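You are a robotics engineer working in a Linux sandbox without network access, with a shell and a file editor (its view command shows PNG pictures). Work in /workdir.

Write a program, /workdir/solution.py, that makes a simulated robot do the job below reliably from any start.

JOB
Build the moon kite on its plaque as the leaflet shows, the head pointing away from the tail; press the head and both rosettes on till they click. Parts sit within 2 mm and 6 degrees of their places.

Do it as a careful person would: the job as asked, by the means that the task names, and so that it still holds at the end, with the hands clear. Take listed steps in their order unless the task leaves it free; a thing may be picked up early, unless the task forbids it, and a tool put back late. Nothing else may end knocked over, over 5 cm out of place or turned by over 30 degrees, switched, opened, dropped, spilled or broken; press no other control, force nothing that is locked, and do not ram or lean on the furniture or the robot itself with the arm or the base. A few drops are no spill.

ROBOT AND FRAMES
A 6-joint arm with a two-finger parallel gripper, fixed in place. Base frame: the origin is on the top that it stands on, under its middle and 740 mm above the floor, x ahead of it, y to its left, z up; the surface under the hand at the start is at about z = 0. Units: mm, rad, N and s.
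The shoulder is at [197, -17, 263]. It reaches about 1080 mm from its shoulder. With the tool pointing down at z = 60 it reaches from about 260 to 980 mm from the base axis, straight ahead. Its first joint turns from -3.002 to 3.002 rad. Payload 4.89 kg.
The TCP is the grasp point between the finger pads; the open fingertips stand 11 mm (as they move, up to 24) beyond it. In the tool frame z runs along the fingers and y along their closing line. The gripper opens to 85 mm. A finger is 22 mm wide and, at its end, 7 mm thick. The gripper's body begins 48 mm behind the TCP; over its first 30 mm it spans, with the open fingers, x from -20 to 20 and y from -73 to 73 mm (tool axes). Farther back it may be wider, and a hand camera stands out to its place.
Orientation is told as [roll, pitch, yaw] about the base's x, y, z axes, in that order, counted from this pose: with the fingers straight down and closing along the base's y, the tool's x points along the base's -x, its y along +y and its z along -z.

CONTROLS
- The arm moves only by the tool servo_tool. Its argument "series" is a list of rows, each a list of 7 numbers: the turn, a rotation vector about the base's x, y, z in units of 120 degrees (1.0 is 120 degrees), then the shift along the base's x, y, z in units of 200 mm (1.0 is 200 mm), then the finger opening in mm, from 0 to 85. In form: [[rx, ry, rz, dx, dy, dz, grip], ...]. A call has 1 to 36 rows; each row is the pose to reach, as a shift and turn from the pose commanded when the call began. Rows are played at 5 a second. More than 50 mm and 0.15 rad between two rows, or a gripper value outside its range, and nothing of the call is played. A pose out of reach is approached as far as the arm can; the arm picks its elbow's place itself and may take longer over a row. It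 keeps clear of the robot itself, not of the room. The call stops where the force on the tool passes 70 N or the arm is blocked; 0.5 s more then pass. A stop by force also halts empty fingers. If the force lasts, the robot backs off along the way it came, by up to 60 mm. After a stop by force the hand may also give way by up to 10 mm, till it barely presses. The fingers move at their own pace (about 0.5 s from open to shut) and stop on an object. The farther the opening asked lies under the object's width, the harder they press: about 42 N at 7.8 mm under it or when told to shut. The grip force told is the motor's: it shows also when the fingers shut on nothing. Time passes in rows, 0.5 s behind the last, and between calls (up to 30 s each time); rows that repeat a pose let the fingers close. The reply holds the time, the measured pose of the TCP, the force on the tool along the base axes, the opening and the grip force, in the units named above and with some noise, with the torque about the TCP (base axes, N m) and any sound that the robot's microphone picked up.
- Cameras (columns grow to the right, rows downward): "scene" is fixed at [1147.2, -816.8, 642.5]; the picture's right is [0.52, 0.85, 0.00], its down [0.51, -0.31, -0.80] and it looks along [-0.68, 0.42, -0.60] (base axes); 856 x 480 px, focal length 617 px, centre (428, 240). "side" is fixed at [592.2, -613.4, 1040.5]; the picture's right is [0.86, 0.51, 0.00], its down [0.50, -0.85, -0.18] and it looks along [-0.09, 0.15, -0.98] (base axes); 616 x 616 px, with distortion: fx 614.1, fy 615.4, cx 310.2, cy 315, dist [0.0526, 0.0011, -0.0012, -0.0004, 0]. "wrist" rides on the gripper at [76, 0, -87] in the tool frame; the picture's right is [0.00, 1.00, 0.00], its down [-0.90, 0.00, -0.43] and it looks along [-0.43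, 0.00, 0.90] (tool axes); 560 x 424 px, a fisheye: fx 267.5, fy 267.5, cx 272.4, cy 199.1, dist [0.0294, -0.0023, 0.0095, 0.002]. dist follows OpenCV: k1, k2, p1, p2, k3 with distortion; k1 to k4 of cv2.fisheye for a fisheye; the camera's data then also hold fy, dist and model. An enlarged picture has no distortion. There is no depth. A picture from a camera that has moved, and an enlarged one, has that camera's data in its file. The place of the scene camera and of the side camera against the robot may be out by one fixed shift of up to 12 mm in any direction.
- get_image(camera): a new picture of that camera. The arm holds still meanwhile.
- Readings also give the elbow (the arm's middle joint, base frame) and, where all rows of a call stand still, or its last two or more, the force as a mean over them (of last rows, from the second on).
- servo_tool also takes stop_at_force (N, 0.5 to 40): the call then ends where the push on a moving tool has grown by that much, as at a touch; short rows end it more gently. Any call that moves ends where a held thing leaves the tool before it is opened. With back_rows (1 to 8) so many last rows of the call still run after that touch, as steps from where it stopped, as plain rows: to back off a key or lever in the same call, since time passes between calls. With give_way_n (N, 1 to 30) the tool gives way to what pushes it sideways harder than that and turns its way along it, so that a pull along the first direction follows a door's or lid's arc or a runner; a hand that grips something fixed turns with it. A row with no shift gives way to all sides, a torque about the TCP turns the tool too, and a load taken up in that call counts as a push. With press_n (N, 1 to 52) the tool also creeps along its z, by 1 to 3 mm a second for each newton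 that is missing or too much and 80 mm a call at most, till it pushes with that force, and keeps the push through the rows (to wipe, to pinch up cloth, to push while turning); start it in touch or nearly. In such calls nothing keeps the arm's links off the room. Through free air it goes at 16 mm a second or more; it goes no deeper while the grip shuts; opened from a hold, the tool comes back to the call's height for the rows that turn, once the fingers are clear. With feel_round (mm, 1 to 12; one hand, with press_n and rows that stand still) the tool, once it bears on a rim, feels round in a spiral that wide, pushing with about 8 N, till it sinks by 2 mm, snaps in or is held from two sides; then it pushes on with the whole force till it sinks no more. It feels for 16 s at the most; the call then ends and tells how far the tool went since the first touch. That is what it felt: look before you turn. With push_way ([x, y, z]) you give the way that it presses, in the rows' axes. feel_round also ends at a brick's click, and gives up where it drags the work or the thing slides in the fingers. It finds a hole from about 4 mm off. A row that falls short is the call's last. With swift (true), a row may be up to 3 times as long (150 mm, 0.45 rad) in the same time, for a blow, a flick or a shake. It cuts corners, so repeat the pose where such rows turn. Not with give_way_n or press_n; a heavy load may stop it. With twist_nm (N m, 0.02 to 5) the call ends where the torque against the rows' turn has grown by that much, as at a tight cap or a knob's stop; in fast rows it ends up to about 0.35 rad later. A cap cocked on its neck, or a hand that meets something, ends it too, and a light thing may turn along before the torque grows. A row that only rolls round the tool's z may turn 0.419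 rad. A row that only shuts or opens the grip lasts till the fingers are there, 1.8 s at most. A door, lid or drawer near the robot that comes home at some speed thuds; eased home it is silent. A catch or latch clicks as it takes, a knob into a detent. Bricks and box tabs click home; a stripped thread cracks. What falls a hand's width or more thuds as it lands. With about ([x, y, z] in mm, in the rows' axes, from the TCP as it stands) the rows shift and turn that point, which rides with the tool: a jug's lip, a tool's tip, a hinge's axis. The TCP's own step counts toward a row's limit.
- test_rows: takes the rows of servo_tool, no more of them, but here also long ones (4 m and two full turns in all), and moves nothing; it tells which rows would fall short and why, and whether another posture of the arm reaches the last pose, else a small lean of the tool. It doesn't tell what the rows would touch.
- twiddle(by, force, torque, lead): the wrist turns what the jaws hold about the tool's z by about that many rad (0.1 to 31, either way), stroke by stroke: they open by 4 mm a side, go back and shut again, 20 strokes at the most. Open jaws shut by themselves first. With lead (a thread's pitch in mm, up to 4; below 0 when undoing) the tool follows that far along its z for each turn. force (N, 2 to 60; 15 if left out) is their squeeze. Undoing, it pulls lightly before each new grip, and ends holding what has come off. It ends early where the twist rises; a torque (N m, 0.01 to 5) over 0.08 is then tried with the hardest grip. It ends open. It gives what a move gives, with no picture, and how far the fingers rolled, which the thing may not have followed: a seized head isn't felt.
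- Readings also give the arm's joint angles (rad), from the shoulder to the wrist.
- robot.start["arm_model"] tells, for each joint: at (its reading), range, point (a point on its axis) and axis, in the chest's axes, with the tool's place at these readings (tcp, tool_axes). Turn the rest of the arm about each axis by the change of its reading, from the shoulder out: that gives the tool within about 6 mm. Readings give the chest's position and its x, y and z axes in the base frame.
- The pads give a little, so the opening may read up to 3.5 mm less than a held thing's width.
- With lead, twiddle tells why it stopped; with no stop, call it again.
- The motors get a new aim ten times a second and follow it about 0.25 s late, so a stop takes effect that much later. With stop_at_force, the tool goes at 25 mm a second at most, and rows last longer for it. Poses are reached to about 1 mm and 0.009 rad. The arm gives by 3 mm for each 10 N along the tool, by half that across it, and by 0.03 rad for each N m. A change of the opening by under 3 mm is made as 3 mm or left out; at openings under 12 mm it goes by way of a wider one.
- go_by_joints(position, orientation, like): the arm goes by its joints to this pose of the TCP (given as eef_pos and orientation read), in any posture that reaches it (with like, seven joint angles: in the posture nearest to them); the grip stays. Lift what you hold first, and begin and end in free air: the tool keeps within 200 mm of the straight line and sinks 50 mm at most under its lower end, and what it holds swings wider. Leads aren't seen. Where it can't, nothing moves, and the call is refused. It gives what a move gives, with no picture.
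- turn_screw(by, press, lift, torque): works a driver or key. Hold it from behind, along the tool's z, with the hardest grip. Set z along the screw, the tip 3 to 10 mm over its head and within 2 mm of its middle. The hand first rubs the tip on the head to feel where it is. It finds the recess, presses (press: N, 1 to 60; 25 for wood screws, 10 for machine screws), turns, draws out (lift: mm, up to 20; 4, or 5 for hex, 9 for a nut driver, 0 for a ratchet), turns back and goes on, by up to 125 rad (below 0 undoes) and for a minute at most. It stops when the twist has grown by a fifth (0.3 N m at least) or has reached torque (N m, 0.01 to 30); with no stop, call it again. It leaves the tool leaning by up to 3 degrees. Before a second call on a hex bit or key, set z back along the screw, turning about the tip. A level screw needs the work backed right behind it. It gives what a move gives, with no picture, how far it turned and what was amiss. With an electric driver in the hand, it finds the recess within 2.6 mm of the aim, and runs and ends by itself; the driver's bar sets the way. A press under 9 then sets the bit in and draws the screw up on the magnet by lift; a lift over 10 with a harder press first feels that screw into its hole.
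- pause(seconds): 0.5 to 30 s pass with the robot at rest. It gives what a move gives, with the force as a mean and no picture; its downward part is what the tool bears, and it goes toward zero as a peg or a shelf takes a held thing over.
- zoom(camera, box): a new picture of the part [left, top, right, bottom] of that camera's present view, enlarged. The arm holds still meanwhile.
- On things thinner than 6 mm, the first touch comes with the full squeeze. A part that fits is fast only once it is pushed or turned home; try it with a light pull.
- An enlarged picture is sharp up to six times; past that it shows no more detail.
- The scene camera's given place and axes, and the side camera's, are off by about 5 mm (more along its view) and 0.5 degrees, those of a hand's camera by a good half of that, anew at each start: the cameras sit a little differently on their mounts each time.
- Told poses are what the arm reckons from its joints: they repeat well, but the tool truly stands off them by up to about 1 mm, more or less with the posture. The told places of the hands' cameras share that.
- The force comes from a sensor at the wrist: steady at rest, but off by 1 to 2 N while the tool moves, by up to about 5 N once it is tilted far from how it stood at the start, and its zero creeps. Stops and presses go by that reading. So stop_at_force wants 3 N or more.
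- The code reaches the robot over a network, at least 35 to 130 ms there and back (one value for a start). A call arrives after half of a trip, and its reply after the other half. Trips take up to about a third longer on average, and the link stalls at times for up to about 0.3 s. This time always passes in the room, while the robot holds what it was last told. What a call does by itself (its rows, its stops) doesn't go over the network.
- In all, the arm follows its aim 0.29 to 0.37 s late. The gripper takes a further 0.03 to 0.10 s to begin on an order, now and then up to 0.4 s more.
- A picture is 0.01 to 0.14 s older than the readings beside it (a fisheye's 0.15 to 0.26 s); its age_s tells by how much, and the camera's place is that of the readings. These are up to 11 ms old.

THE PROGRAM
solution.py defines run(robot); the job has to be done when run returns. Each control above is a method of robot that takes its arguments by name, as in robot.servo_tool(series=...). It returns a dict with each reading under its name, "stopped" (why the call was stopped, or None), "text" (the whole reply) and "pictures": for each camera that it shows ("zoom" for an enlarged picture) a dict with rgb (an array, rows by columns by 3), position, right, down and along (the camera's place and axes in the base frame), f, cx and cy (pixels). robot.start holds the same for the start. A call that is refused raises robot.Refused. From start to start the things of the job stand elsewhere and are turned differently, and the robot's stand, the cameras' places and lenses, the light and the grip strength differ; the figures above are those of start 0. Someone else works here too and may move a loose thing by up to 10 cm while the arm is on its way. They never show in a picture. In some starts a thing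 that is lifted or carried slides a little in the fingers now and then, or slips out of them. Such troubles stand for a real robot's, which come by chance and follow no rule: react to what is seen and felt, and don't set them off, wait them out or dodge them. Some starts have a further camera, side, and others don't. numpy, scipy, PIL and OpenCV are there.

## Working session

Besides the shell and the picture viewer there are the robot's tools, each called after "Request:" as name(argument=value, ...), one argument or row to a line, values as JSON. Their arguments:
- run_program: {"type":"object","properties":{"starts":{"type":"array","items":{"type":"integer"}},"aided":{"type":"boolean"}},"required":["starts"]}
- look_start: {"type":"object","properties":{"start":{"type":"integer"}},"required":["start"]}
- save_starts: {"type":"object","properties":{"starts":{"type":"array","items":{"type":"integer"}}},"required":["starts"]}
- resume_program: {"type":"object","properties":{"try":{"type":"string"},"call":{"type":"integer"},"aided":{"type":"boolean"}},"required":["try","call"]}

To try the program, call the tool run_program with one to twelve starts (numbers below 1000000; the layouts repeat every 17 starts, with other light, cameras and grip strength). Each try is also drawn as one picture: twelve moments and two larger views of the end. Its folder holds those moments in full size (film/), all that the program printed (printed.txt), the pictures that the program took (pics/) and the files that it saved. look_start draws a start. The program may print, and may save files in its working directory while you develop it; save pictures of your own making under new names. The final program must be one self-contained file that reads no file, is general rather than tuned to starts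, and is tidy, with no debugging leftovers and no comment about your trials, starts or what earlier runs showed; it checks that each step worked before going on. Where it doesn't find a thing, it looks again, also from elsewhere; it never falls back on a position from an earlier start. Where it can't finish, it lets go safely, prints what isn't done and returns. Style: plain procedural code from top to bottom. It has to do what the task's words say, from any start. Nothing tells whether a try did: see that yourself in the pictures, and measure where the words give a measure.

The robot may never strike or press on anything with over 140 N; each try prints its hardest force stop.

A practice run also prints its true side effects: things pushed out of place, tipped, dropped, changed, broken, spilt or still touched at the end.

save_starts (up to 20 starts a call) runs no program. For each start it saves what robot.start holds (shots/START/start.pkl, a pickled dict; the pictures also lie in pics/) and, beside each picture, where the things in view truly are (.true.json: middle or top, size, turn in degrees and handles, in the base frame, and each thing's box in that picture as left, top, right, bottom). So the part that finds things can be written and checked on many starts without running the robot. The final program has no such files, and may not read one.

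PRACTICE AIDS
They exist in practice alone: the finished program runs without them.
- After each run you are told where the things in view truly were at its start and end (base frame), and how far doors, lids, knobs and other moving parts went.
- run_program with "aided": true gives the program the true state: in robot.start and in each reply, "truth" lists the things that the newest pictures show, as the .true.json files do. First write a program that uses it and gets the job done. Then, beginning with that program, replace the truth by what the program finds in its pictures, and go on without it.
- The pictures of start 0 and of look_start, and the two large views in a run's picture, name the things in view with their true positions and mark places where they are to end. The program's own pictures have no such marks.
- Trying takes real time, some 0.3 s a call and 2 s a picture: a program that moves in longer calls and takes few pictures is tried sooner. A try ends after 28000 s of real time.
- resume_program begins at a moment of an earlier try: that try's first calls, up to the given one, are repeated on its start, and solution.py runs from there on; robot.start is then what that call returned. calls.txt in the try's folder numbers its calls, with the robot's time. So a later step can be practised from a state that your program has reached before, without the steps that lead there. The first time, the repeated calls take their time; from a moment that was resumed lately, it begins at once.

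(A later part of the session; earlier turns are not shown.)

```bash
cd /workdir && wc -l dev/kite.py && sed -n 1,420p dev/kite.py
```

```text
1114 dev/kite.py
"""Builds the moon kite on its plaque in the leaflet's order.

Things are found by their paint, then measured by fitting their known edges to
enlarged pictures of the hand camera. Each part is lined up over its pegs from
pictures that show both, let down under a force stop, and checked afterwards.

Lengths are in mm, angles in rad, poses are 4 x 4 matrices in the base frame.
The hand's frame lies at the TCP, with z up the fingers and y along their closing line.
A part's frame lies on its top face, over the tall peg that it goes on (the waist
piece's midway between its holes). The plaque's lies on the table, y toward the head.
"""
import cv2
import numpy as np
from scipy.ndimage import gaussian_filter1d, map_coordinates
from scipy.spatial.transform import Rotation

# ---------------------------------------------------------------- constants

# Hue from, to (degrees); saturation from, to; brightness from, to (the table's is 1).
PAINTS = {
    "red": (342, 370, 0.52, 1.0, 0.3, 9.0),
    "blue": (205, 250, 0.35, 1.0, 0.25, 9.0),
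    "green": (110, 170, 0.3, 1.0, 0.2, 9.0),
    "yellow": (37, 62, 0.48, 1.0, 0.5, 9.0),
    "orange": (10, 32, 0.6, 1.0, 0.55, 9.0),
    "pink": (305, 343, 0.26, 0.65, 0.35, 9.0),
    "cane": (25, 45, 0.26, 0.6, 0.55, 9.0),
    "walnut": (345, 387, 0.1, 0.65, 0.15, 0.75),
    "grey": (0, 360, 0.0, 0.14, 0.5, 9.0),
    "any": (0, 360, 0.0, 1.0, 0.0, 9.0),
}

# The leaflet's steps: the part, the place and turn of its frame on the plaque, and the top of its tallest peg.
STEPS = [
    ("tail", (0, -80, 36), 0.0, 51),
    ("wing", (0, 18, 36), 0.0, 51),
    ("waist piece", (0, -31, 42), np.pi / 2, 51),
    ("rosette", (0, -80, 56), 0.0, 51),
    ("rosette", (0, 18, 56), 0.0, 51),
    ("bow", (0, 84, 36), 0.0, 45),
    ("head", (0, 84, 50), 0.0, 45),
]

BORDER = 2.25                 # width of the yellow border printed on the parts
TRIES = 7                     # times that a part is taken up before it is given up
CARRY_Z = 62.0                # underside of a carried part: clears the pegs and the rosettes
RACK_Z = 18.0                 # the flat parts lie on racks of this height
SURVEY_Z = 335.0              # the hand passes over the leaflet at this height
LEAFLET_LEAN = np.radians(62)
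LEAFLET_SIZE = (420.0, 300.0)
LEAFLET_PICTURES = [(-150, 220), (-50, 220), (50, 220), (150, 220), (-150, 133), (-50, 133), (-102, 50), (101, 50)]

FIRST_AXIS = np.array([60.0, 0.0, 263.0])      # the first joint's axis, at shoulder height
UPPER_ARM, FOREARM, WRIST_OFFSET, WRIST_LINK, HAND_LENGTH = 425.0, 392.0, 134.0, 100.0, 242.0
UP = np.array([0.0, 0.0, 1.0])

# Spreads (mm, rad) that a fit may stray from its guess: x, y, z, then turns about them.
ON_TABLE = np.array([20, 20, 0.3, 0.002, 0.002, 0.2])
ANY_WAY = np.array([10, 10, 5, 0.1, 0.1, 0.2])


class Trouble(Exception):
    """The job cannot go on."""


# ---------------------------------------------------------------- poses

def pose(position=(0, 0, 0), yaw=0.0, pitch=0.0, roll=0.0):
    matrix = np.eye(4)
    matrix[:3, :3] = Rotation.from_euler("xyz", [roll, pitch, yaw]).as_matrix()
    matrix[:3, 3] = position
    return matrix


def twist(six):
    """The pose for a shift and a rotation vector."""
    matrix = pose(six[:3])
    matrix[:3, :3] = Rotation.from_rotvec(six[3:]).as_matrix()
    return matrix


def untwist(matrix):
    return np.r_[matrix[:3, 3], Rotation.from_matrix(matrix[:3, :3]).as_rotvec()]


def between(first, second):
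    """The second pose as seen from the first."""
    return np.linalg.solve(first, second)


def carry(matrix, points):
    return np.asarray(points, float) @ matrix[:3, :3].T + matrix[:3, 3]


def apart(first, second):
    """The level distance between two poses."""
    return np.linalg.norm(first[:2, 3] - second[:2, 3])


def raised(matrix, by):
    return pose((0, 0, by)) @ matrix


def yaw_of(matrix):
    """The turn about the vertical that is left when the tilt is taken out."""
    return np.arctan2(matrix[1, 0] - matrix[0, 1], matrix[0, 0] + matrix[1, 1])


def tilt_of(matrix):
    """The rotation vector that tips the vertical to the pose's z axis."""
    axis = np.cross(UP, matrix[:3, 2])
    return unit(axis) * np.arctan2(np.linalg.norm(axis), matrix[2, 2])


def levelled(matrix, z):
    return pose((*matrix[:2, 3], z), yaw_of(matrix))


def wrap(angle):
    return (angle + np.pi) % (2 * np.pi) - np.pi


def unit(vectors):
    return vectors / (np.linalg.norm(vectors, axis=-1, keepdims=True) + 1e-12)


# ---------------------------------------------------------------- shapes of the things

def arc(x, y, radius, start, end):
    angles = np.radians(np.linspace(start, end, 48))
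    return np.c_[x + radius * np.cos(angles), y + radius * np.sin(angles)]


def box(left, right, low, high):
    return np.array([(left, low), (right, low), (right, high), (left, high)], float)


def lens(y1, radius1, y2, radius2):
    """The outline, anticlockwise, between two arcs centred on the y axis; a negative radius bulges down."""
    y = (radius1 ** 2 - radius2 ** 2 + y2 ** 2 - y1 ** 2) / (2 * (y2 - y1))
    x = np.linspace(-1, 1, 80) * np.sqrt(radius1 ** 2 - (y - y1) ** 2)
    lower = np.c_[x, y1 + np.sign(radius1) * np.sqrt(radius1 ** 2 - x ** 2)]
    upper = np.c_[x, y2 + np.sign(radius2) * np.sqrt(radius2 ** 2 - x ** 2)]
    return np.vstack([lower, upper[-2:0:-1]])


def edge(outline, z, inside, outside=None, spacing=2.0, side=0, bevel=0.0):
    """Points along an anticlockwise outline, with the paints on both sides (None: any other).

    A point with side -1 counts where the wall under it faces away from the camera,
    one with side 1 where it faces the camera."""
    closed = np.vstack([outline, outline[:1]])
    length = np.r_[0, np.cumsum(np.linalg.norm(np.diff(closed, axis=0), axis=1))]
    count = int(length[-1] / spacing)
    at = (np.arange(count) + 0.5) * length[-1] / count
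    before, points, after = (np.c_[np.interp(at + d, length, closed[:, 0]), np.interp(at + d, length, closed[:, 1]),
                                   np.full(count, float(z))] for d in (-0.3, 0.0, 0.3))
    return {"points": points, "normals": np.cross(unit(after - before), UP),
            "inside": inside, "outside": outside, "side": side, "bevel": bevel}


def holes(paint, centres):
    return [edge(arc(x, y, 3.37, 360, 7.5), 0, paint, spacing=1.0) for x, y in centres]


def bordered(paint, outline, field, centres, spacing=2.0):
    """Pattern and edges of a part that has a painted field inside a yellow border."""
    return {"outline": outline, "pattern": [(paint, 0, [field])],
            "edges": [edge(field, 0, paint, "yellow", spacing), edge(outline, 0, "yellow", None, spacing, side=-1)]
            + holes(paint, centres)}


def waist_outline(inset):
    end = arc(48.95, 0, 11 - inset, -79.7, 79.7)
    half = np.vstack([end, [(0, 20.05 - inset / 0.984)]])
    return np.vstack([half, -half])


def make_plaque():
    """The plaque's outline, its pattern (to find it) and its edges (to measure it)."""
    board = box(-119.85, 119.85, -124.85, 124.85)
    bars = [box(-5, 5, -110, 110), box(-58, 58, -73, -63), box(-70, 70, 18, 28), box(-44, 44, 75, 85)]
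    edges = [edge(board, 20, "walnut", "grey", 4.0, side=-1, bevel=2.9),
             edge(board, 5.8, "walnut", "grey", 4.0, side=1, bevel=2.9)]
    edges += [edge(bar - 0.08 * np.sign(bar - bar.mean(0)), 30, "cane", "walnut", side=-1, bevel=1.0) for bar in bars]
    return {"outline": board, "pattern": [("walnut", 20, [board]), ("cane", 30, bars)], "edges": edges,
            "symmetry": 2 * np.pi}


def make_parts():
    """The parts in the leaflet's order, each with its looks, its seat and its grips (x, y, turn, width)."""
    bow = np.vstack([arc(0, -142, 149.98, 60.6, 119.4), arc(-70, -18, 7.98, 122, 297),
                     arc(0, -142, 133.92, 119.4, 60.6), arc(70, -18, 7.98, -117, 58)])
    head = np.vstack([arc(0, 0, 13.9, 156.4, 383.6), arc(0, 28.7, 2.6, 23.6, 156.4)])
    head_field = np.vstack([arc(0, 0, 11.7, 156.4, 383.6), [(0, 29.1)]])
    disc, rim, heart = (arc(0, 0, radius, 0, 352.5) for radius in (11.95, 11.5, 5.0))
    looks = {
        "tail": bordered("blue", lens(67.7, -91.75, 135, -111.8), lens(68.1, -89.85, 134.6, -113.7),
                         [(0, 0), (-48, 12), (48, 12)]),
        "wing": bordered("red", lens(313.7, -335.8, -134, 167.95), lens(319.7, -339.4, -134.8, 166.4),
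                         [(0, 0), (-60, 5), (60, 5)]),
        "waist piece": bordered("green", waist_outline(0), waist_outline(BORDER), [(-49, 0), (49, 0)], 1.5),
        "rosette": {"outline": disc, "pattern": [("pink", 0, [disc]), ("yellow", 0, [heart])],
                    "edges": [edge(heart, 0, "yellow", "pink", 0.6), edge(rim, -0.6, "pink", None, 0.8, side=-1),
                              edge(rim, -0.6, "pink", "any", 0.8, side=1),
                              edge(disc, -13.7, "any", "any", 0.8, side=1)]},
        "bow": {"outline": bow, "pattern": [("yellow", 0, [bow])],
                "edges": [edge(bow, 0, "yellow", spacing=1.5)] + holes("yellow", [(0, 0), (-34, -4.2), (34, -4.2)])},
        "head": bordered("orange", head, head_field, [], 0.8),
    }
    grips = {
        "tail": [(0, -0.4, 0, 47.6)],
        "wing": [(0, 6, 0, 56)],
        "waist piece": [(0, 0, 10.3, 39.4), (0, 0, -10.3, 39.4)],
        "rosette": [(0, 0, turn, 24) for turn in range(0, 180, 15)],
        "bow": [(0, -0.2, 0, 16.3)],
        "head": [(0, 0, 90 + turn, 28) for turn in (0, 11.8, -11.8, 23.6, -23.6)] + [(0, 8.7, 0, 45.2)],
    }
    parts = []
    for name, place, turn, peg in STEPS:
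        clicks = name in ("rosette", "head")
        parts.append(dict(
            looks[name], name=name, seat=pose(place, turn), peg=peg, clicks=clicks, height=14.0 if clicks else 6.0,
            symmetry={"rosette": 0.001, "waist piece": np.pi}.get(name, 2 * np.pi),
            grips=[(x, y, np.radians(angle + half), width) for x, y, angle, width in grips[name] for half in (0, 180)]))
    return parts


def with_part(kite, part):
    """The looks of the plaque once this part is on it."""
    seat = part["seat"]
    pattern = [(paint, seat[2, 3], [polygon @ seat[:2, :2].T + seat[:2, 3] for polygon in polygons])
               for paint, _, polygons in part["pattern"]]
    edges = [dict(line, points=carry(seat, line["points"]), normals=line["normals"] @ seat[:3, :3].T)
             for line in part["edges"]]
    return kite if part["clicks"] else dict(kite, pattern=kite["pattern"] + pattern, edges=kite["edges"] + edges)


def turned_like(thing, where, other):
    """The same pose of a symmetric thing, with its frame turned as near as may be to the other pose's."""
    turn = wrap(yaw_of(other) - yaw_of(where))
    return where @ pose(yaw=round(turn / thing["symmetry"]) * thing["symmetry"])


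# ---------------------------------------------------------------- pictures

def table_colour(rgb):
    pixels = rgb[::4, ::4].reshape(-1, 3).astype(float)
    level = pixels.mean(1)
    pale = (np.ptp(pixels, axis=1) < 0.35 * pixels.max(1)) & (level > 0.6 * np.percentile(level, 90))
    return np.median(pixels[pale] if pale.any() else pixels, axis=0)


def camera_pose(picture):
    matrix = pose(picture["position"])
    axes = np.c_[picture["right"], picture["down"], picture["along"]]
    matrix[:3, :3] = Rotation.from_matrix(axes).as_matrix()
    return matrix


def make_view(job, picture, camera):
    """A picture with balanced colours and its camera's corrected pose."""
    if camera not in job["white"]:
        job["white"][camera] = table_colour(picture["rgb"])
    view = dict(picture, told=camera_pose(picture))
    view["rgb"] = (picture["rgb"] / job["white"][camera]).astype(np.float32)
    view["pose"] = view["told"]
    if camera == "wrist":
        view["hand"] = view["told"] @ np.linalg.inv(job["mount"])
        view["hand"][:3, 3] = job["reply"]["eef_pos"]
        view["told"] = view["hand"] @ job["mount"]
        view["pose"] = view["told"] @ job["mount_error"]
    return view


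def take(job, camera):
    return make_view(job, job["robot"].get_image(camera=camera)["pictures"][camera], camera)


def enlarge(job, points):
    """An enlarged picture of the hand camera that frames these points."""
    whole = dict(job["robot"].start["pictures"]["wrist"], pose=job["hand"] @ job["mount"] @ job["mount_error"])
    pixels = project(whole, points)
    centre, limit = np.array([whole["cx"], whole["cy"]]), whole["f"] * np.array([0.66, 0.62])
    low = np.clip(pixels.min(0), centre - limit, centre + limit - 60)
    high = np.clip(pixels.max(0), low + 60, centre + limit)
    reply = job["robot"].zoom(camera="wrist", box=[int(value) for value in (*low, *high)])
    return make_view(job, reply["pictures"]["zoom"], "wrist")


def look_at(job, thing, where, margin):
    outline = thing["outline"]
    grown = outline + margin * unit(outline - outline.mean(0))
    return enlarge(job, carry(where, np.c_[grown, np.zeros(len(grown))]))


def project(view, points):
    """Pixel column and row of points; far outside the picture for those behind the camera."""
    local = (points - view["pose"][:3, 3]) @ view["pose"][:3, :3]
    xy = local[..., :2] / np.maximum(local[..., 2:], 1e-3)
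    if view.get("dist") is not None:
        k, r = view["dist"], np.linalg.norm(xy, axis=-1, keepdims=True) + 1e-9
        if view.get("model") == "fisheye":
            t = np.arctan(r)
            xy = xy / r * t * (1 + k[0] * t ** 2 + k[1] * t ** 4 + k[2] * t ** 6 + k[3] * t ** 8)
        else:
            r = np.minimum(r, 1.5)
            xy = xy * (1 + k[0] * r ** 2 + k[1] * r ** 4)
    return np.clip(xy * [view["f"], view.get("fy", view["f"])] + [view["cx"] - 0.5, view["cy"] - 0.5], -9999, 9999)


def colours_at(view, pixels):
    """Colours at a table of pixel places; black outside the picture."""
    return cv2.remap(view["rgb"], pixels.astype(np.float32), None, cv2.INTER_LINEAR)


def painted(colours, paint, shade=1.0):
    hue, saturation, value = cv2.split(cv2.cvtColor(colours, cv2.COLOR_RGB2HSV))
    h0, h1, s0, s1, v0, v1 = PAINTS[paint]
    return ((hue - h0) % 360 <= h1 - h0) & (saturation >= s0) & (saturation <= s1) & (value >= v0 * shade) & (value <= v1)


def plan_grid(centre, half, z, step):
    """Points of a level square about centre; rows run along y, columns along x."""
    ticks = np.arange(-int(half / step), int(half / step) + 1) * step
    x, y = np.meshgrid(centre[0] + ticks, centre[1] + ticks)
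    return np.stack([x, y, np.full_like(x, z)], -1)


def filled(polygons, size, step):
    """A mask, like plan_grid's about the origin, of polygons given in mm."""
    mask = np.zeros((size, size), np.uint8)
    for polygon in polygons:
        cv2.fillPoly(mask, [np.round((polygon / step + size // 2) * 16).astype(np.int32)], 1, shift=4)
    return mask


# ---------------------------------------------------------------- finding things

def match(view, thing, centre, z, half, yaws=None):
    """The best match of a thing's pattern within half of centre, lying level at z: score and pose."""
    radius = np.linalg.norm(thing["outline"], axis=1).max()
    step = float(np.clip(radius / 40, 0.7, 3.0))
    size = 2 * int(radius / step + 5) + 1
    grids = [plan_grid(centre, half + size // 2 * step, z + height, step) for _, height, _ in thing["pattern"]]
    masks = [painted(colours_at(view, project(view, grid)), paint).astype(np.float32)
             for grid, (paint, _, _) in zip(grids, thing["pattern"])]
    if yaws is None:
        yaws = np.arange(0, thing["symmetry"], np.radians(4))
    best = (-1.0, None)
    for yaw in yaws:
        turn, score = pose(yaw=yaw)[:2, :2].T, 0
        for mask, (_, _, polygons) in zip(masks, thing["pattern"]):
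            inner = filled([polygon @ turn for polygon in polygons], size, step)
            ring = cv2.dilate(inner, np.ones((9, 9), np.uint8)) - inner
            kernel = (inner / inner.sum() - 0.7 * ring / ring.sum()).astype(np.float32)
            score = score + cv2.matchTemplate(mask, kernel, cv2.TM_CCORR) / len(masks)
        _, top, _, (column, row) = cv2.minMaxLoc(score)
        if top > best[0]:
            x, y, _ = grids[0][row + size // 2, column + size // 2]
            best = (top, pose((x, y, z), yaw))
    return best


def spot(view, thing, z, centre, half):
    """All matches of a thing in the view, within half of centre: scores and poses."""
    paint, height, polygons = thing["pattern"][0]
    area, step = cv2.contourArea(polygons[0].astype(np.float32)), 2.5
    grid = plan_grid(centre, half, z + height, step)
    mask = painted(colours_at(view, project(view, grid)), paint).astype(np.uint8)
    mask = cv2.morphologyEx(mask, cv2.MORPH_CLOSE, np.ones((5, 5), np.uint8))
    _, _, stats, middles = cv2.connectedComponentsWithStats(mask)
    found = []
    for blob, (column, row) in zip(stats[1:], middles[1:]):
        middle = grid[int(row), int(column)]
        if 0.25 * area < blob[4] * step ** 2 < 5 * area and 150 < np.linalg.norm(middle[:2] - FIRST_AXIS[:2]) < 1080:
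            found.append(match(view, thing, middle, z, max(blob[2:4]) * step / 3 + 8))
    return found


def find_edges(view, thing, where, reach):
    """Looks for the thing's edges within reach (mm) of where they should be.

    Gives the model points whose edge was found, the normal of the plane through the
    camera and the edge as seen, and the number of points looked for."""
    eye = carry(np.linalg.inv(where), view["pose"][:3, 3])
    size = np.array(view["rgb"].shape[1::-1])
    points, planes, sought = [np.zeros((0, 3))], [np.zeros((0, 3))], 0
    for line in thing["edges"]:
        if line["outside"] == "any" and reach > 1.2:
            continue
        normal, tangent = line["normals"], np.cross(UP, line["normals"])
        core = line["points"] - line["bevel"] * (normal + UP)
        across = unit(np.cross(tangent, eye - core))
        point = core + line["bevel"] * across
        pixel = project(view, carry(where, point))
        keep = (line["side"] * (((eye - point) * normal).sum(1)) >= 0) & ((pixel > 5) & (pixel < size - 6)).all(1)
        if not keep.any():
            continue
        point, across, tangent = point[keep], across[keep], tangent[keep]
        sought += len(point)
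        step = 0.5 * np.linalg.norm(eye - point, axis=1).mean() / view["f"]
        offsets = np.arange(-int(reach / step) - 10, int(reach / step) + 11) * step
        rays = point[:, None] + across[:, None] * offsets[None, :, None]
        colours = colours_at(view, project(view, carry(where, rays)))
        slope = np.linalg.norm(gaussian_filter1d(colours, 1.8, axis=1, order=1), axis=2)
        smooth = gaussian_filter1d(colours, 1.0, axis=1)
        inside = painted(smooth, line["inside"], 0.55)
        outside = painted(smooth, line["outside"], 0.55) if line["outside"] else ~inside
        if line["side"] and line["outside"] != "any":
            outside &= smooth.max(2) > (0.15 if line["outside"] else 0.3)
        gap = int(np.clip(1.0 / step, 2, 5))
        fits = np.roll(inside, gap, axis=1) & np.roll(outside, -gap, axis=1) & (np.abs(offsets) <= reach + step)
        peak = (slope >= np.roll(slope, 1, axis=1)) & (slope >= np.roll(slope, -1, axis=1)) & (slope > 0.015)
        merit = slope * (fits & peak) * (1 - 0.3 * np.abs(offsets) / (reach + step))
        rows = np.flatnonzero(merit.max(1) > 0)
        at = merit[rows].argmax(1)
        left, top, right = (slope[rows, at + d] for d in (-1, 0, 1))
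        offset = offsets[at] + step * 0.5 * (left - right) / (left - 2 * top + right - 1e-9)
        seen = point[rows] + across[rows] * offset[:, None]
```

```bash
cd /workdir && sed -n 420,900p dev/kite.py
```

```text
        seen = point[rows] + across[rows] * offset[:, None]
        points.append(point[rows])
        planes.append(unit(np.cross(tangent[rows], eye - seen)) @ where[:3, :3].T)
    return np.vstack(points), np.vstack(planes), sought


def solve(jacobian, misses, strayed, spread, scale):
    """The step that best cancels the misses (mm), with little weight on outliers."""
    step = np.zeros(len(spread))
    for _ in range(8):
        weights = 1 / (1 + ((misses + jacobian @ step) / scale) ** 2) / 0.3 ** 2
        normal = jacobian.T @ (jacobian * weights[:, None]) + np.diag(spread ** -2.0)
        step = -np.linalg.solve(normal, jacobian.T @ (weights * misses) + strayed / spread ** 2)
    return step


def fit(view, thing, guess, spread, reach=4.0):
    """Fits a thing's edges to the view: its pose, and the share of its edges that were seen there."""
    where, eye = guess, view["pose"][:3, 3]
    for within in (reach, reach, reach / 2, reach / 4 + 0.3, 0.8, 0.6):
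        points, planes, sought = find_edges(view, thing, where, within)
        misses = ((carry(where, points) - eye) * planes).sum(1)
        local = planes @ where[:3, :3]
        step = solve(np.c_[local, np.cross(points, local)], misses, untwist(between(guess, where)), spread, within / 4)
        where = where @ twist(step)
    close = 0.2 + 0.4 * np.linalg.norm(eye - where[:3, 3]) / view["f"]
    count = (np.abs(((carry(where, points) - eye) * planes).sum(1)) < close).sum()
    return where, count / max(sought, 100)


def calibrate(job, views):
    """Fits the error of the hand camera's mount and the plaque's pose to views from several sides."""
    spread = np.r_[[3.0] * 3, [0.007] * 3, 20, 20, 0.2]
    job["plaque"] = levelled(job["plaque"], 0)
    for within in (9, 7, 5, 3, 2, 1.2, 0.8, 0.8):
        rows, misses = [], []
        for view in views:
            view["pose"] = view["told"] @ job["mount_error"]
            points, planes, _ = find_edges(view, job["kite"], job["plaque"], within)
            rays = carry(job["plaque"], points) - view["pose"][:3, 3]
            in_camera, in_plaque = planes @ view["pose"][:3, :3], planes @ job["plaque"][:3, :3]
            rows.append(np.c_[-in_camera, -np.cross(rays @ view["pose"][:3, :3], in_camera),
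                              in_plaque[:, :2], np.cross(points, in_plaque)[:, 2]])
            misses.append((rays * planes).sum(1))
        strayed = np.r_[untwist(job["mount_error"]), 0, 0, 0]
        step = solve(np.vstack(rows), np.concatenate(misses), strayed, spread, within / 4)
        job["mount_error"] = job["mount_error"] @ twist(step[:6])
        job["plaque"] = job["plaque"] @ pose((step[6], step[7], 0), step[8])
    return all((np.abs(miss) < 0.5).sum() > 120 for miss in misses)


def leaflet_points(x, y, yaw, across, up):
    """Points of the leaning sheet whose foot has its middle at x, y."""
    back = up * np.cos(LEAFLET_LEAN)
    return np.stack(np.broadcast_arrays(x + across * np.cos(yaw) - back * np.sin(yaw),
                                        y + across * np.sin(yaw) + back * np.cos(yaw), up * np.sin(LEAFLET_LEAN)), -1)


def find_leaflet(views, plaque):
    """The pose of the leaflet's sheet (x across, y up along it), found by its pictures; or None."""
    middles = np.array(LEAFLET_PICTURES, float)
    inner = [(-24, -16), (24, -20), (-22, 20), (26, 14)]
    outer = [(-46, 0), (46, 0), (-10, -40), (10, -42)]
    marks = np.vstack([middles + offset for offset in inner + outer])
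    signs = np.repeat([1.0] * len(inner) + [-1.0] * len(outer), len(middles))
    inks = []
    for view in views:
        ink = (np.ptp(view["rgb"], axis=2) > 0.15 * view["rgb"].max(2)) & (view["rgb"].max(2) > 0.2)
        inks.append(ink.astype(np.float32))

    def best_of(places, blur):
        points = leaflet_points(*places.T[:, :, None], *marks.T)
        score = 0
        for view, ink in zip(views, inks):
            pixels = project(view, points)
            score = score + map_coordinates(cv2.GaussianBlur(ink, (0, 0), blur), [pixels[..., 1], pixels[..., 0]], order=1)
        score = score @ signs / (len(views) * len(marks) / 2)
        return score.max(), places[score.argmax()]

    coarse = []
    for yaw in np.radians(np.arange(0, 360, 5)):
        across, away = (grid.ravel() for grid in np.meshgrid(np.arange(-200, 201, 16), np.arange(125, 330, 14)))
        feet = carry(pose(plaque[:3, 3], yaw), np.c_[across, away, 0 * away])
        coarse.append(best_of(np.c_[feet[:, :2], np.full(len(feet), yaw)], 3.0))
    score, place = max(coarse, key=lambda item: item[0])
    lattice = np.stack(np.meshgrid(*[np.arange(-4, 5)] * 3), -1).reshape(-1, 3)
    for steps in ((4, 4, 0.02), (1.5, 1.5, 0.006)):
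        score, place = best_of(place + lattice * steps, 2.5)
    return pose((place[0], place[1], 0), place[2], roll=LEAFLET_LEAN) if score > 0.12 else None


# ---------------------------------------------------------------- the arm

def fingertip(opening):
    """How far the fingertips stand beyond the TCP."""
    return float(np.interp(opening, [0, 16, 28, 40, 55, 70, 85], [24.0, 24.4, 23.9, 22.6, 20.2, 16.4, 11.2]))


def heading(hand):
    """The first joint's angle for this pose of the hand."""
    x, y, _ = carry(hand, HAND_LENGTH * UP) - FIRST_AXIS
    return np.arctan2(y, x) - np.arcsin(min(WRIST_OFFSET / np.hypot(x, y), 1.0))


def arm_balls(hand):
    """Centres and radii of balls that fill the arm at this pose, and how far it is from its limits."""
    turn = heading(hand)
    ahead, left = np.array([np.cos(turn), np.sin(turn), 0]), np.array([-np.sin(turn), np.cos(turn), 0])
    wrist = carry(hand, HAND_LENGTH * UP)
    knuckle = wrist - WRIST_LINK * unit(np.cross(left, hand[:3, 2]))
    out, up = (knuckle - FIRST_AXIS) @ ahead, knuckle[2] - FIRST_AXIS[2]
    span = np.hypot(out, up)
    slack = min(span - 150, UPPER_ARM + FOREARM - 8 - span, 200 * (3.0 - abs(wrap(turn - yaw_of(hand)))))
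    bend = np.arccos(np.clip((UPPER_ARM ** 2 + span ** 2 - FOREARM ** 2) / (2 * UPPER_ARM * span), -1, 1))
    rise = np.arctan2(up, out) + bend
    elbow = FIRST_AXIS + UPPER_ARM * (np.cos(rise) * ahead + np.sin(rise) * UP)
    around = np.radians(np.arange(0, 360, 20))[:, None]
    links = [(FIRST_AXIS + 190 * left + 54 * (np.cos(around) * ahead + np.sin(around) * UP), 15),
             (np.linspace(FIRST_AXIS, elbow, 18) + 138 * left, 56),
             (FIRST_AXIS + np.outer([100, 120, 140], left), 70),
             (np.linspace(elbow, knuckle - WRIST_OFFSET * left, 12), 50),
             (np.linspace(knuckle - (WRIST_OFFSET + 20) * left, knuckle, 6), 50),
             (np.linspace(knuckle + 0.2 * (knuckle - wrist), wrist, 6), 50),
             (np.linspace(carry(hand, 90 * UP), carry(hand, (HAND_LENGTH + 20) * UP), 7), 48),
             (carry(hand, [(0, 0, 0), (0, 30, 10), (0, -30, 10), (0, 50, 55), (0, -50, 55)]), 28),
             (carry(hand, [(-78, 0, 100)]), 32)]
    return np.vstack([centres for centres, _ in links]), np.concatenate([[r] * len(c) for c, r in links]), slack


def clearance(job, hand):
    """How far the arm at this pose is from the leaflet and from its own limits."""
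    centres, radii, slack = arm_balls(hand)
    if job["leaflet"] is None:
        return slack
    local = carry(np.linalg.inv(job["leaflet"]), centres)
    nearest = np.clip(local, [-LEAFLET_SIZE[0] / 2, 0, 0], [LEAFLET_SIZE[0] / 2, LEAFLET_SIZE[1], 0])
    return min(slack, (np.linalg.norm(local - nearest, axis=1) - radii).min())


def path(start, goal, hold, stride):
    """Poses along which what the hand holds goes straight, turning the way that the last joint allows."""
    hold = np.eye(4) if hold is None else hold
    first, last = (np.r_[frame[:3, 3], tilt_of(frame), yaw_of(frame)] for frame in (start @ hold, goal @ hold))
    turn = np.diff([heading(hand) + wrap(yaw_of(hand) - heading(hand)) for hand in (start, goal)])[0]
    change = last - first
    change[6] = turn + wrap(change[6] - turn)
    rows = int(np.ceil(max(np.linalg.norm(change[:3]) / stride, np.linalg.norm(change[3:]) / 0.12, 1)))
    strides = np.r_[0.5, np.ones(rows - 1), 0.5] if rows > 2 else np.ones(rows)
    way = first + np.outer(np.cumsum(strides) / strides.sum(), change)
    return [twist(values[:6]) @ pose(yaw=values[6]) @ np.linalg.inv(hold) for values in way]


def route_clearance(job, stations, hold):
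    hands = [hand for start, goal in zip(stations, stations[1:]) for hand in path(start, goal, hold, 40)]
    return min(clearance(job, hand) for hand in hands)


def measured(reply):
    roll, pitch, yaw = reply["orientation"]
    return pose(reply["eef_pos"], yaw, pitch, roll)


def play(job, poses, openings=None, **options):
    """Plays poses as one call, and keeps track of the commanded pose and of what was heard."""
    origin, rows = job["hand"], []
    for hand, opening in zip(poses, openings or [job["opening"]] * len(poses)):
        turn = Rotation.from_matrix(hand[:3, :3] @ origin[:3, :3].T).as_rotvec()
        rows.append([float(value) for value in (*turn / np.radians(120), *(hand - origin)[:3, 3] / 200, opening)])
    reply = job["reply"] = job["robot"].servo_tool(series=rows, **options)
    job["clicked"] |= any(sound in str(reply.get("heard")) for sound in ("snap", "click"))
    job["hand"] = poses[-1]
    astray = untwist(between(poses[-1], measured(reply)))
    free = np.linalg.norm(reply["ft_force"]) < 3
    if reply["stopped"] or (free and np.linalg.norm(astray[:3]) > 4):
        job["hand"], job["readings"] = measured(reply), 1
    elif free and len(poses) > 2 and np.allclose(poses[-1], poses[-3]):
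        job["readings"] += 1
        job["hand"] = poses[-1] @ twist(astray / job["readings"])
    return reply


def move(job, goal, stride=45.0, settle=0, **options):
    """Moves straight to goal, easing in and out. False if the arm was stopped on its way."""
    poses = path(job["hand"], goal, job["hold"], stride) + [goal] * settle
    while poses:
        count = 36 if len(poses) <= 22 + settle else 20
        if play(job, poses[:count], **options)["stopped"]:
            return False
        poses = poses[count:]
    return True


def set_fingers(job, opening):
    """Opens the fingers, or shuts them gently step by step. Gives their width."""
    opening = float(np.clip(opening, 0, 85))
    openings = list(np.arange(job["opening"] - 4, max(opening + 6, 12), -4)) + [opening] * 3
    job["opening"] = opening
    return play(job, [job["hand"]] * len(openings), openings)["grip_width"]


def at_height(hand, z):
    return raised(hand, z - hand[2, 3])


def travel(job, goal, settle=2):
    """Takes the hand to goal: straight if that is clear, or else by way of the plaque or over the leaflet."""
    start, low = job["hand"], CARRY_Z + 30
    first, last = (at_height(hand, max(hand[2, 3], low)) for hand in (start, goal))
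    routes = [[first, last]]
    if job["plaque"] is not None:
        routes.append([first] + [over_plaque(job, max(low, hand[2, 3]), yaw_of(hand)) for hand in (first, last)] + [last])
    routes.append([first] + [at_height(hand, max(hand[2, 3], SURVEY_Z)) for hand in (first, last)] + [last])
    enough = min(15, clearance(job, first) - 1, clearance(job, last) - 1)
    route = max(routes, key=lambda stations: min(enough, route_clearance(job, stations, job["hold"])))
    for station in route:
        if not any(np.allclose(station, other, atol=0.01) for other in (job["hand"], goal)) and not move(job, station):
            return False
    return move(job, goal, settle=settle)


def over_plaque(job, z, yaw=None):
    """The upright hand over the plaque's middle, turned as little as the joints allow."""
    hand = pose((*job["plaque"][:2, 3], z))
    turn = np.clip(wrap((yaw_of(job["hand"]) if yaw is None else yaw) - heading(hand)), -2.8, 2.8)
    return hand @ pose(yaw=heading(hand) + turn)


# ---------------------------------------------------------------- looking round

def survey(job, centre):
    """Looks all round from high over centre, and through the fixed cameras."""
    views = []
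    for turn in sorted((-1.3, 0.7, 2.5), key=lambda turn: turn * np.sign(wrap(heading(job["hand"]) - yaw_of(job["hand"])))):
        hand = pose((centre[0], centre[1], SURVEY_Z))
        travel(job, hand @ pose(yaw=heading(hand) + turn))
        views.append(take(job, "wrist"))
    job["survey"] = views + [take(job, camera) for camera in job["fixed_cameras"]]
    job["emptied"] = []


def lookouts():
    """Places from which the hand camera sees all that the arm can reach."""
    return [FIRST_AXIS[:2] + 560 * np.array([np.cos(turn), np.sin(turn)]) for turn in (-0.6, -1.2, 0.0, 0.7)]


def measure_plaque(job):
    """Measures the plaque from three sides, calibrating the hand camera on it. False if it is not there."""
    high = look_at(job, job["kite"], job["plaque"], 80)
    score, guess = match(high, job["kite"], job["plaque"][:2, 3], 0, 130)
    if score < 0.45:
        return False
    job["plaque"] = fit(high, job["kite"], guess, ON_TABLE, 6)[0]
    job["leaflet"] = find_leaflet(job["survey"][:3], job["plaque"])
    views = [high]
    for side in (1.0, -1.0):
        yaw = heading(job["hand"]) + side * np.sign(wrap(yaw_of(high["hand"]) - heading(job["hand"])))
        travel(job, over_plaque(job, 150, yaw) @ pose((0, 45 * side, 0)))
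        views.append(look_at(job, job["kite"], job["plaque"], 10))
    if not calibrate(job, views):
        job["mount_error"] = np.eye(4)
        return False
    for view in job["survey"][:3]:
        view["pose"] = view["told"] @ job["mount_error"]
    job["leaflet"] = find_leaflet(job["survey"][:3], job["plaque"])
    return True


def find_plaque(job):
    """Looks for the plaque through the fixed cameras, then from the lookouts, and measures it."""
    move(job, at_height(job["hand"], max(SURVEY_Z, job["hand"][2, 3])))
    job["survey"] = [take(job, camera) for camera in job["fixed_cameras"]]
    for lookout in [None] + lookouts():
        if lookout is not None:
            survey(job, lookout)
        found = [hit for view in job["survey"] for hit in spot(view, job["kite"], 0, FIRST_AXIS, 1000) if hit[0] > 0.4]
        if found:
            job["plaque"] = max(found, key=lambda hit: hit[0])[1]
            survey(job, job["plaque"][:2, 3])
            if measure_plaque(job):
                return
    raise Trouble("the plaque was not found")


def track_plaque(job, search=False):
    """Measures the plaque from where the hand is; with search, also if it has been moved. False if it is not seen."""
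    view, guess = take(job, "wrist"), levelled(job["plaque"], 0)
    fits = [fit(view, job["kite"], guess, ON_TABLE, 3)]
    if search:
        guess = match(view, job["kite"], guess[:2, 3], 0, 130, yaw_of(guess) + np.radians(np.arange(-46, 47, 2)))[1]
        fits.append(fit(view, job["kite"], guess, ON_TABLE, 7))
    where, share = max(fits, key=lambda item: item[1])
    facing = np.abs(find_edges(view, job["kite"], where, 0.6)[1] @ where[:3, :3])
    lengthways = facing[:, 0] > facing[:, 1]
    if share < 0.2 or min(lengthways.sum(), (~lengthways).sum()) < 25:
        return False
    job["plaque"] = where
    return True


def locate_plaque(job):
    """Measures the plaque from well above it."""
    for z in (150, 210, 270, SURVEY_Z):
        travel(job, over_plaque(job, z), settle=3)
        if track_plaque(job, search=True):
            return
    raise Trouble("the plaque was lost from sight")


def is_taken(job, view, part, where):
    """Whether a match shows a picture on the leaflet or a part that is already on the kite."""
    eye, point = view["pose"][:3, 3], where[:3, 3]
    if job["leaflet"] is not None:
        near, far = carry(np.linalg.inv(job["leaflet"]), [eye, point])
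        across, up, _ = near + (far - near) * near[2] / (near[2] - far[2])
        if near[2] * far[2] < 0 and abs(across) < LEAFLET_SIZE[0] / 2 and 0 < up < LEAFLET_SIZE[1]:
            return True
    placed = [(job["plaque"] @ other["seat"])[:3, 3] for other in job["done"] if other["name"] == part["name"]]
    return any(np.linalg.norm(np.cross(place - eye, unit(point - eye))) < 15 for place in placed)


def sightings(job, part):
    """Where two or more views of the last survey show this part, the surest place first."""
    z = part["height"] + (0 if part["clicks"] else RACK_Z)
    found = [(score * (1.0 if "hand" in view else 0.7), where) for view in job["survey"]
             for score, where in spot(view, part, z, job["plaque"][:2, 3], 650)
             if score > 0.22 and not is_taken(job, view, part, where)]
    found.sort(key=lambda hit: -hit[0])
    emptied = [where for name, where in job["emptied"] if name == part["name"]]
    places = []
    while found:
        first = found[0][1]
        scores = [score for score, where in found if apart(where, first) < 25]
        if len(scores) > 1 and all(apart(first, other) > 20 for other in emptied):
            places.append((sum(scores), first))
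        found = [(score, where) for score, where in found if apart(where, first) >= 25]
    return [where for _, where in sorted(places, key=lambda place: -place[0])]


def measure_part(job, view, part, near, half):
    """The pose of a loose part within half of near, in a view from close by; None if it is not there."""
    best = (None, 0.45)
    for z in np.r_[near[2, 3], part["height"] + np.array([0, 18, 30, 42])]:
        for score, guess in spot(view, part, z, near[:2, 3], half + np.abs(part["outline"]).max()):
            if score > 0.3 and not is_taken(job, view, part, guess):
                where, share = fit(view, part, guess, ANY_WAY, 3 if part["clicks"] else 6)
                best = max(best, (where, share - apart(where, near) / 1000), key=lambda item: item[1])
        if best[1] > 0.6:
            break
    return best[0]


# ---------------------------------------------------------------- picking up

def room_for_fingers(view, part, where):
    """A function that gives the distance of points from anything but the part and what it lies on."""
    half = 60
    pixels = project(view, plan_grid(where[:2, 3], half, where[2, 3] - part["height"] / 2, 1.0))
    colours = cv2.GaussianBlur(colours_at(view, pixels), (0, 0), 1.0)
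    on_board = where[2, 3] > part["height"] + 12
    clutter = ~painted(colours, "walnut" if on_board else "grey") & (np.ptp(colours, axis=2) > 0.06)
    rim = part["outline"] * 1.15
    corners = np.vstack([np.c_[rim, np.full(len(rim), z)] for z in (1, -part["height"])])
    own = np.zeros(view["rgb"].shape[:2], np.float32)
    cv2.fillConvexPoly(own, cv2.convexHull(project(view, carry(where, corners)).astype(np.int32)), 1.0)
    clutter &= cv2.remap(own, pixels.astype(np.float32), None, cv2.INTER_NEAREST) == 0
    clutter = cv2.morphologyEx(clutter.astype(np.uint8), cv2.MORPH_OPEN, np.ones((3, 3), np.uint8))
    distance = cv2.distanceTransform(1 - clutter, cv2.DIST_L2, 5)

    def room(points):
        return map_coordinates(distance, (points[:, :2] - where[:2, 3] + half).T[::-1], order=1, mode="nearest")
    return room


def grip_pose(part, where, grip, lean):
    """The hand's pose for a grip on the part at where, with this lean about the closing line."""
    x, y, turn, width = grip
    corner = 10 * abs(np.sin(lean))
    depth = min(11.0 if part["clicks"] else 6.5 + corner, where[2, 3] - 0.8)
    return where @ pose((x, y, 0), turn, lean) @ pose((0, 0, fingertip(width) - (depth - corner) / np.cos(lean)))


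def seat_pose(job, part, where):
    """Where the part is to end; one that fits several ways round is turned from where as little as may be."""
    return turned_like(part, job["plaque"] @ part["seat"], where)


def carry_route(job, part, where, place):
    """Poses that take a part over a place, high enough to pass the pegs; wide turns are made over the plaque."""
    z = CARRY_Z + part["height"]
    stations = [at_height(where, max(z, where[2, 3])), at_height(place, z)]
    if abs(wrap(yaw_of(place) - yaw_of(where))) > 0.5:
        stations[1:1] = [pose((*job["plaque"][:2, 3], z), yaw_of(each)) for each in (where, place)]
    return stations


def plan_grip(job, part, where, room=None):
    """The grip and lean that keep the arm in reach and clear of things, from here to the kite; or None."""
    plans = []
    for grip in part["grips"]:
        for lean in np.radians([0, -8, 8, -15, 15] + ([-22, 22, -30, 30] if part["clicks"] else [])):
            hand = grip_pose(part, where, grip, lean)
            cost = 40 * abs(lean) + 2 * abs(wrap(yaw_of(hand) - heading(hand) - 0.3)) + 0.7 * grip[3]
            if room is not None:
                across = grip[3] / 2 + np.array([1, 6, 11, 15])
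                x, y = np.meshgrid(np.linspace(-11, 11, 7), np.r_[across, -across])
                gaps = room(carry(hand, np.c_[x.ravel(), y.ravel(), np.full(x.size, -fingertip(grip[3]))]))
                cost += 2 * max(0, 8 - gaps.min()) + 100 * (gaps < 1).mean()
            plans.append((cost, grip, lean, hand))
    place = seat_pose(job, part, where)
    route = carry_route(job, part, where, place) + [place]
    best = (np.inf, None)
    for cost, grip, lean, hand in sorted(plans, key=lambda plan: plan[0]):
        gap = min(clearance(job, hand), clearance(job, raised(hand, 70))) if cost < best[0] else -1
        if gap > 5 and cost + 2 * max(0, 18 - gap) < best[0]:
            hold = between(hand, where)
            gap = min(gap, route_clearance(job, [each @ np.linalg.inv(hold) for each in route], hold))
            if gap > 5:
                best = min(best, (cost + 2 * max(0, 18 - gap), (grip, lean)), key=lambda item: item[0])
    return best[1]


def examine(job, part, where):
    """Looks for the part near where, from ever closer. Gives its pose and the grip for it, or None."""
    room = None
    for close in (False, True, True, True, True):
        plan = plan_grip(job, part, where, room)
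        if plan is None:
            return None
        hand = grip_pose(part, where, *plan)
        job["opening"] = plan[0][3] + (10 if part["clicks"] else 14) if close else 85.0
        if not close or apart(hand, job["hand"]) > 25 or abs(wrap(yaw_of(hand) - yaw_of(job["hand"]))) > 0.3:
            travel(job, raised(hand, max(32 if close else 70, CARRY_Z + 30 - hand[2, 3])))
        if close:
            move(job, raised(hand, 32), settle=3)
        for margin in (12 if close else 45, 110):
            view = look_at(job, part, where, margin)
            seen = measure_part(job, view, part, where, margin + 10)
            if seen is not None:
                break
        else:
            return None
        seen = turned_like(part, levelled(seen, seen[2, 3]) if seen[2, 2] > np.cos(0.04) else seen, where)
        shift, where = untwist(between(where, seen)), seen
        if close and np.linalg.norm(shift[:3]) < 6 and np.linalg.norm(shift[3:]) < 0.15:
            return where, plan
        if part["clicks"]:
            room = room_for_fingers(view, part, where)
    return None


def grasp(job, part, where, plan):
    """Grips the part and lifts it. False if the fingers missed it."""
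    width, hand = plan[0][3], grip_pose(part, where, *plan)
    move(job, hand @ pose((0, 0, 16)))
    if not move(job, hand, stride=4, stop_at_force=5):
        if job["hand"][2, 3] - hand[2, 3] > 3:
            move(job, raised(job["hand"], 50))
            return False
        move(job, raised(job["hand"], fingertip(width) - fingertip(job["opening"]) + 0.5))
    if abs(set_fingers(job, width - 12) - width) > 4:
        set_fingers(job, width + 10)
        move(job, raised(job["hand"], 50))
        return False
    job["hold"] = between(measured(job["reply"]), where)
    move(job, raised(job["hand"], max(CARRY_Z + part["height"] - where[2, 3], 25)), stride=15)
    return True


def fetch(job, part, hints):
    """Finds the part, first at the hinted places, and lifts it. Gives where it lay."""
    for centre in [None, job["plaque"][:2, 3]] + lookouts():
        if centre is not None:
            survey(job, centre)
        for where in hints + sightings(job, part)[:3]:
            for _ in range(3):
                found = examine(job, part, where)
                if found is None:
                    break
                where, plan = found
                if grasp(job, part, where, plan):
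                    job["emptied"].append((part["name"], where))
```

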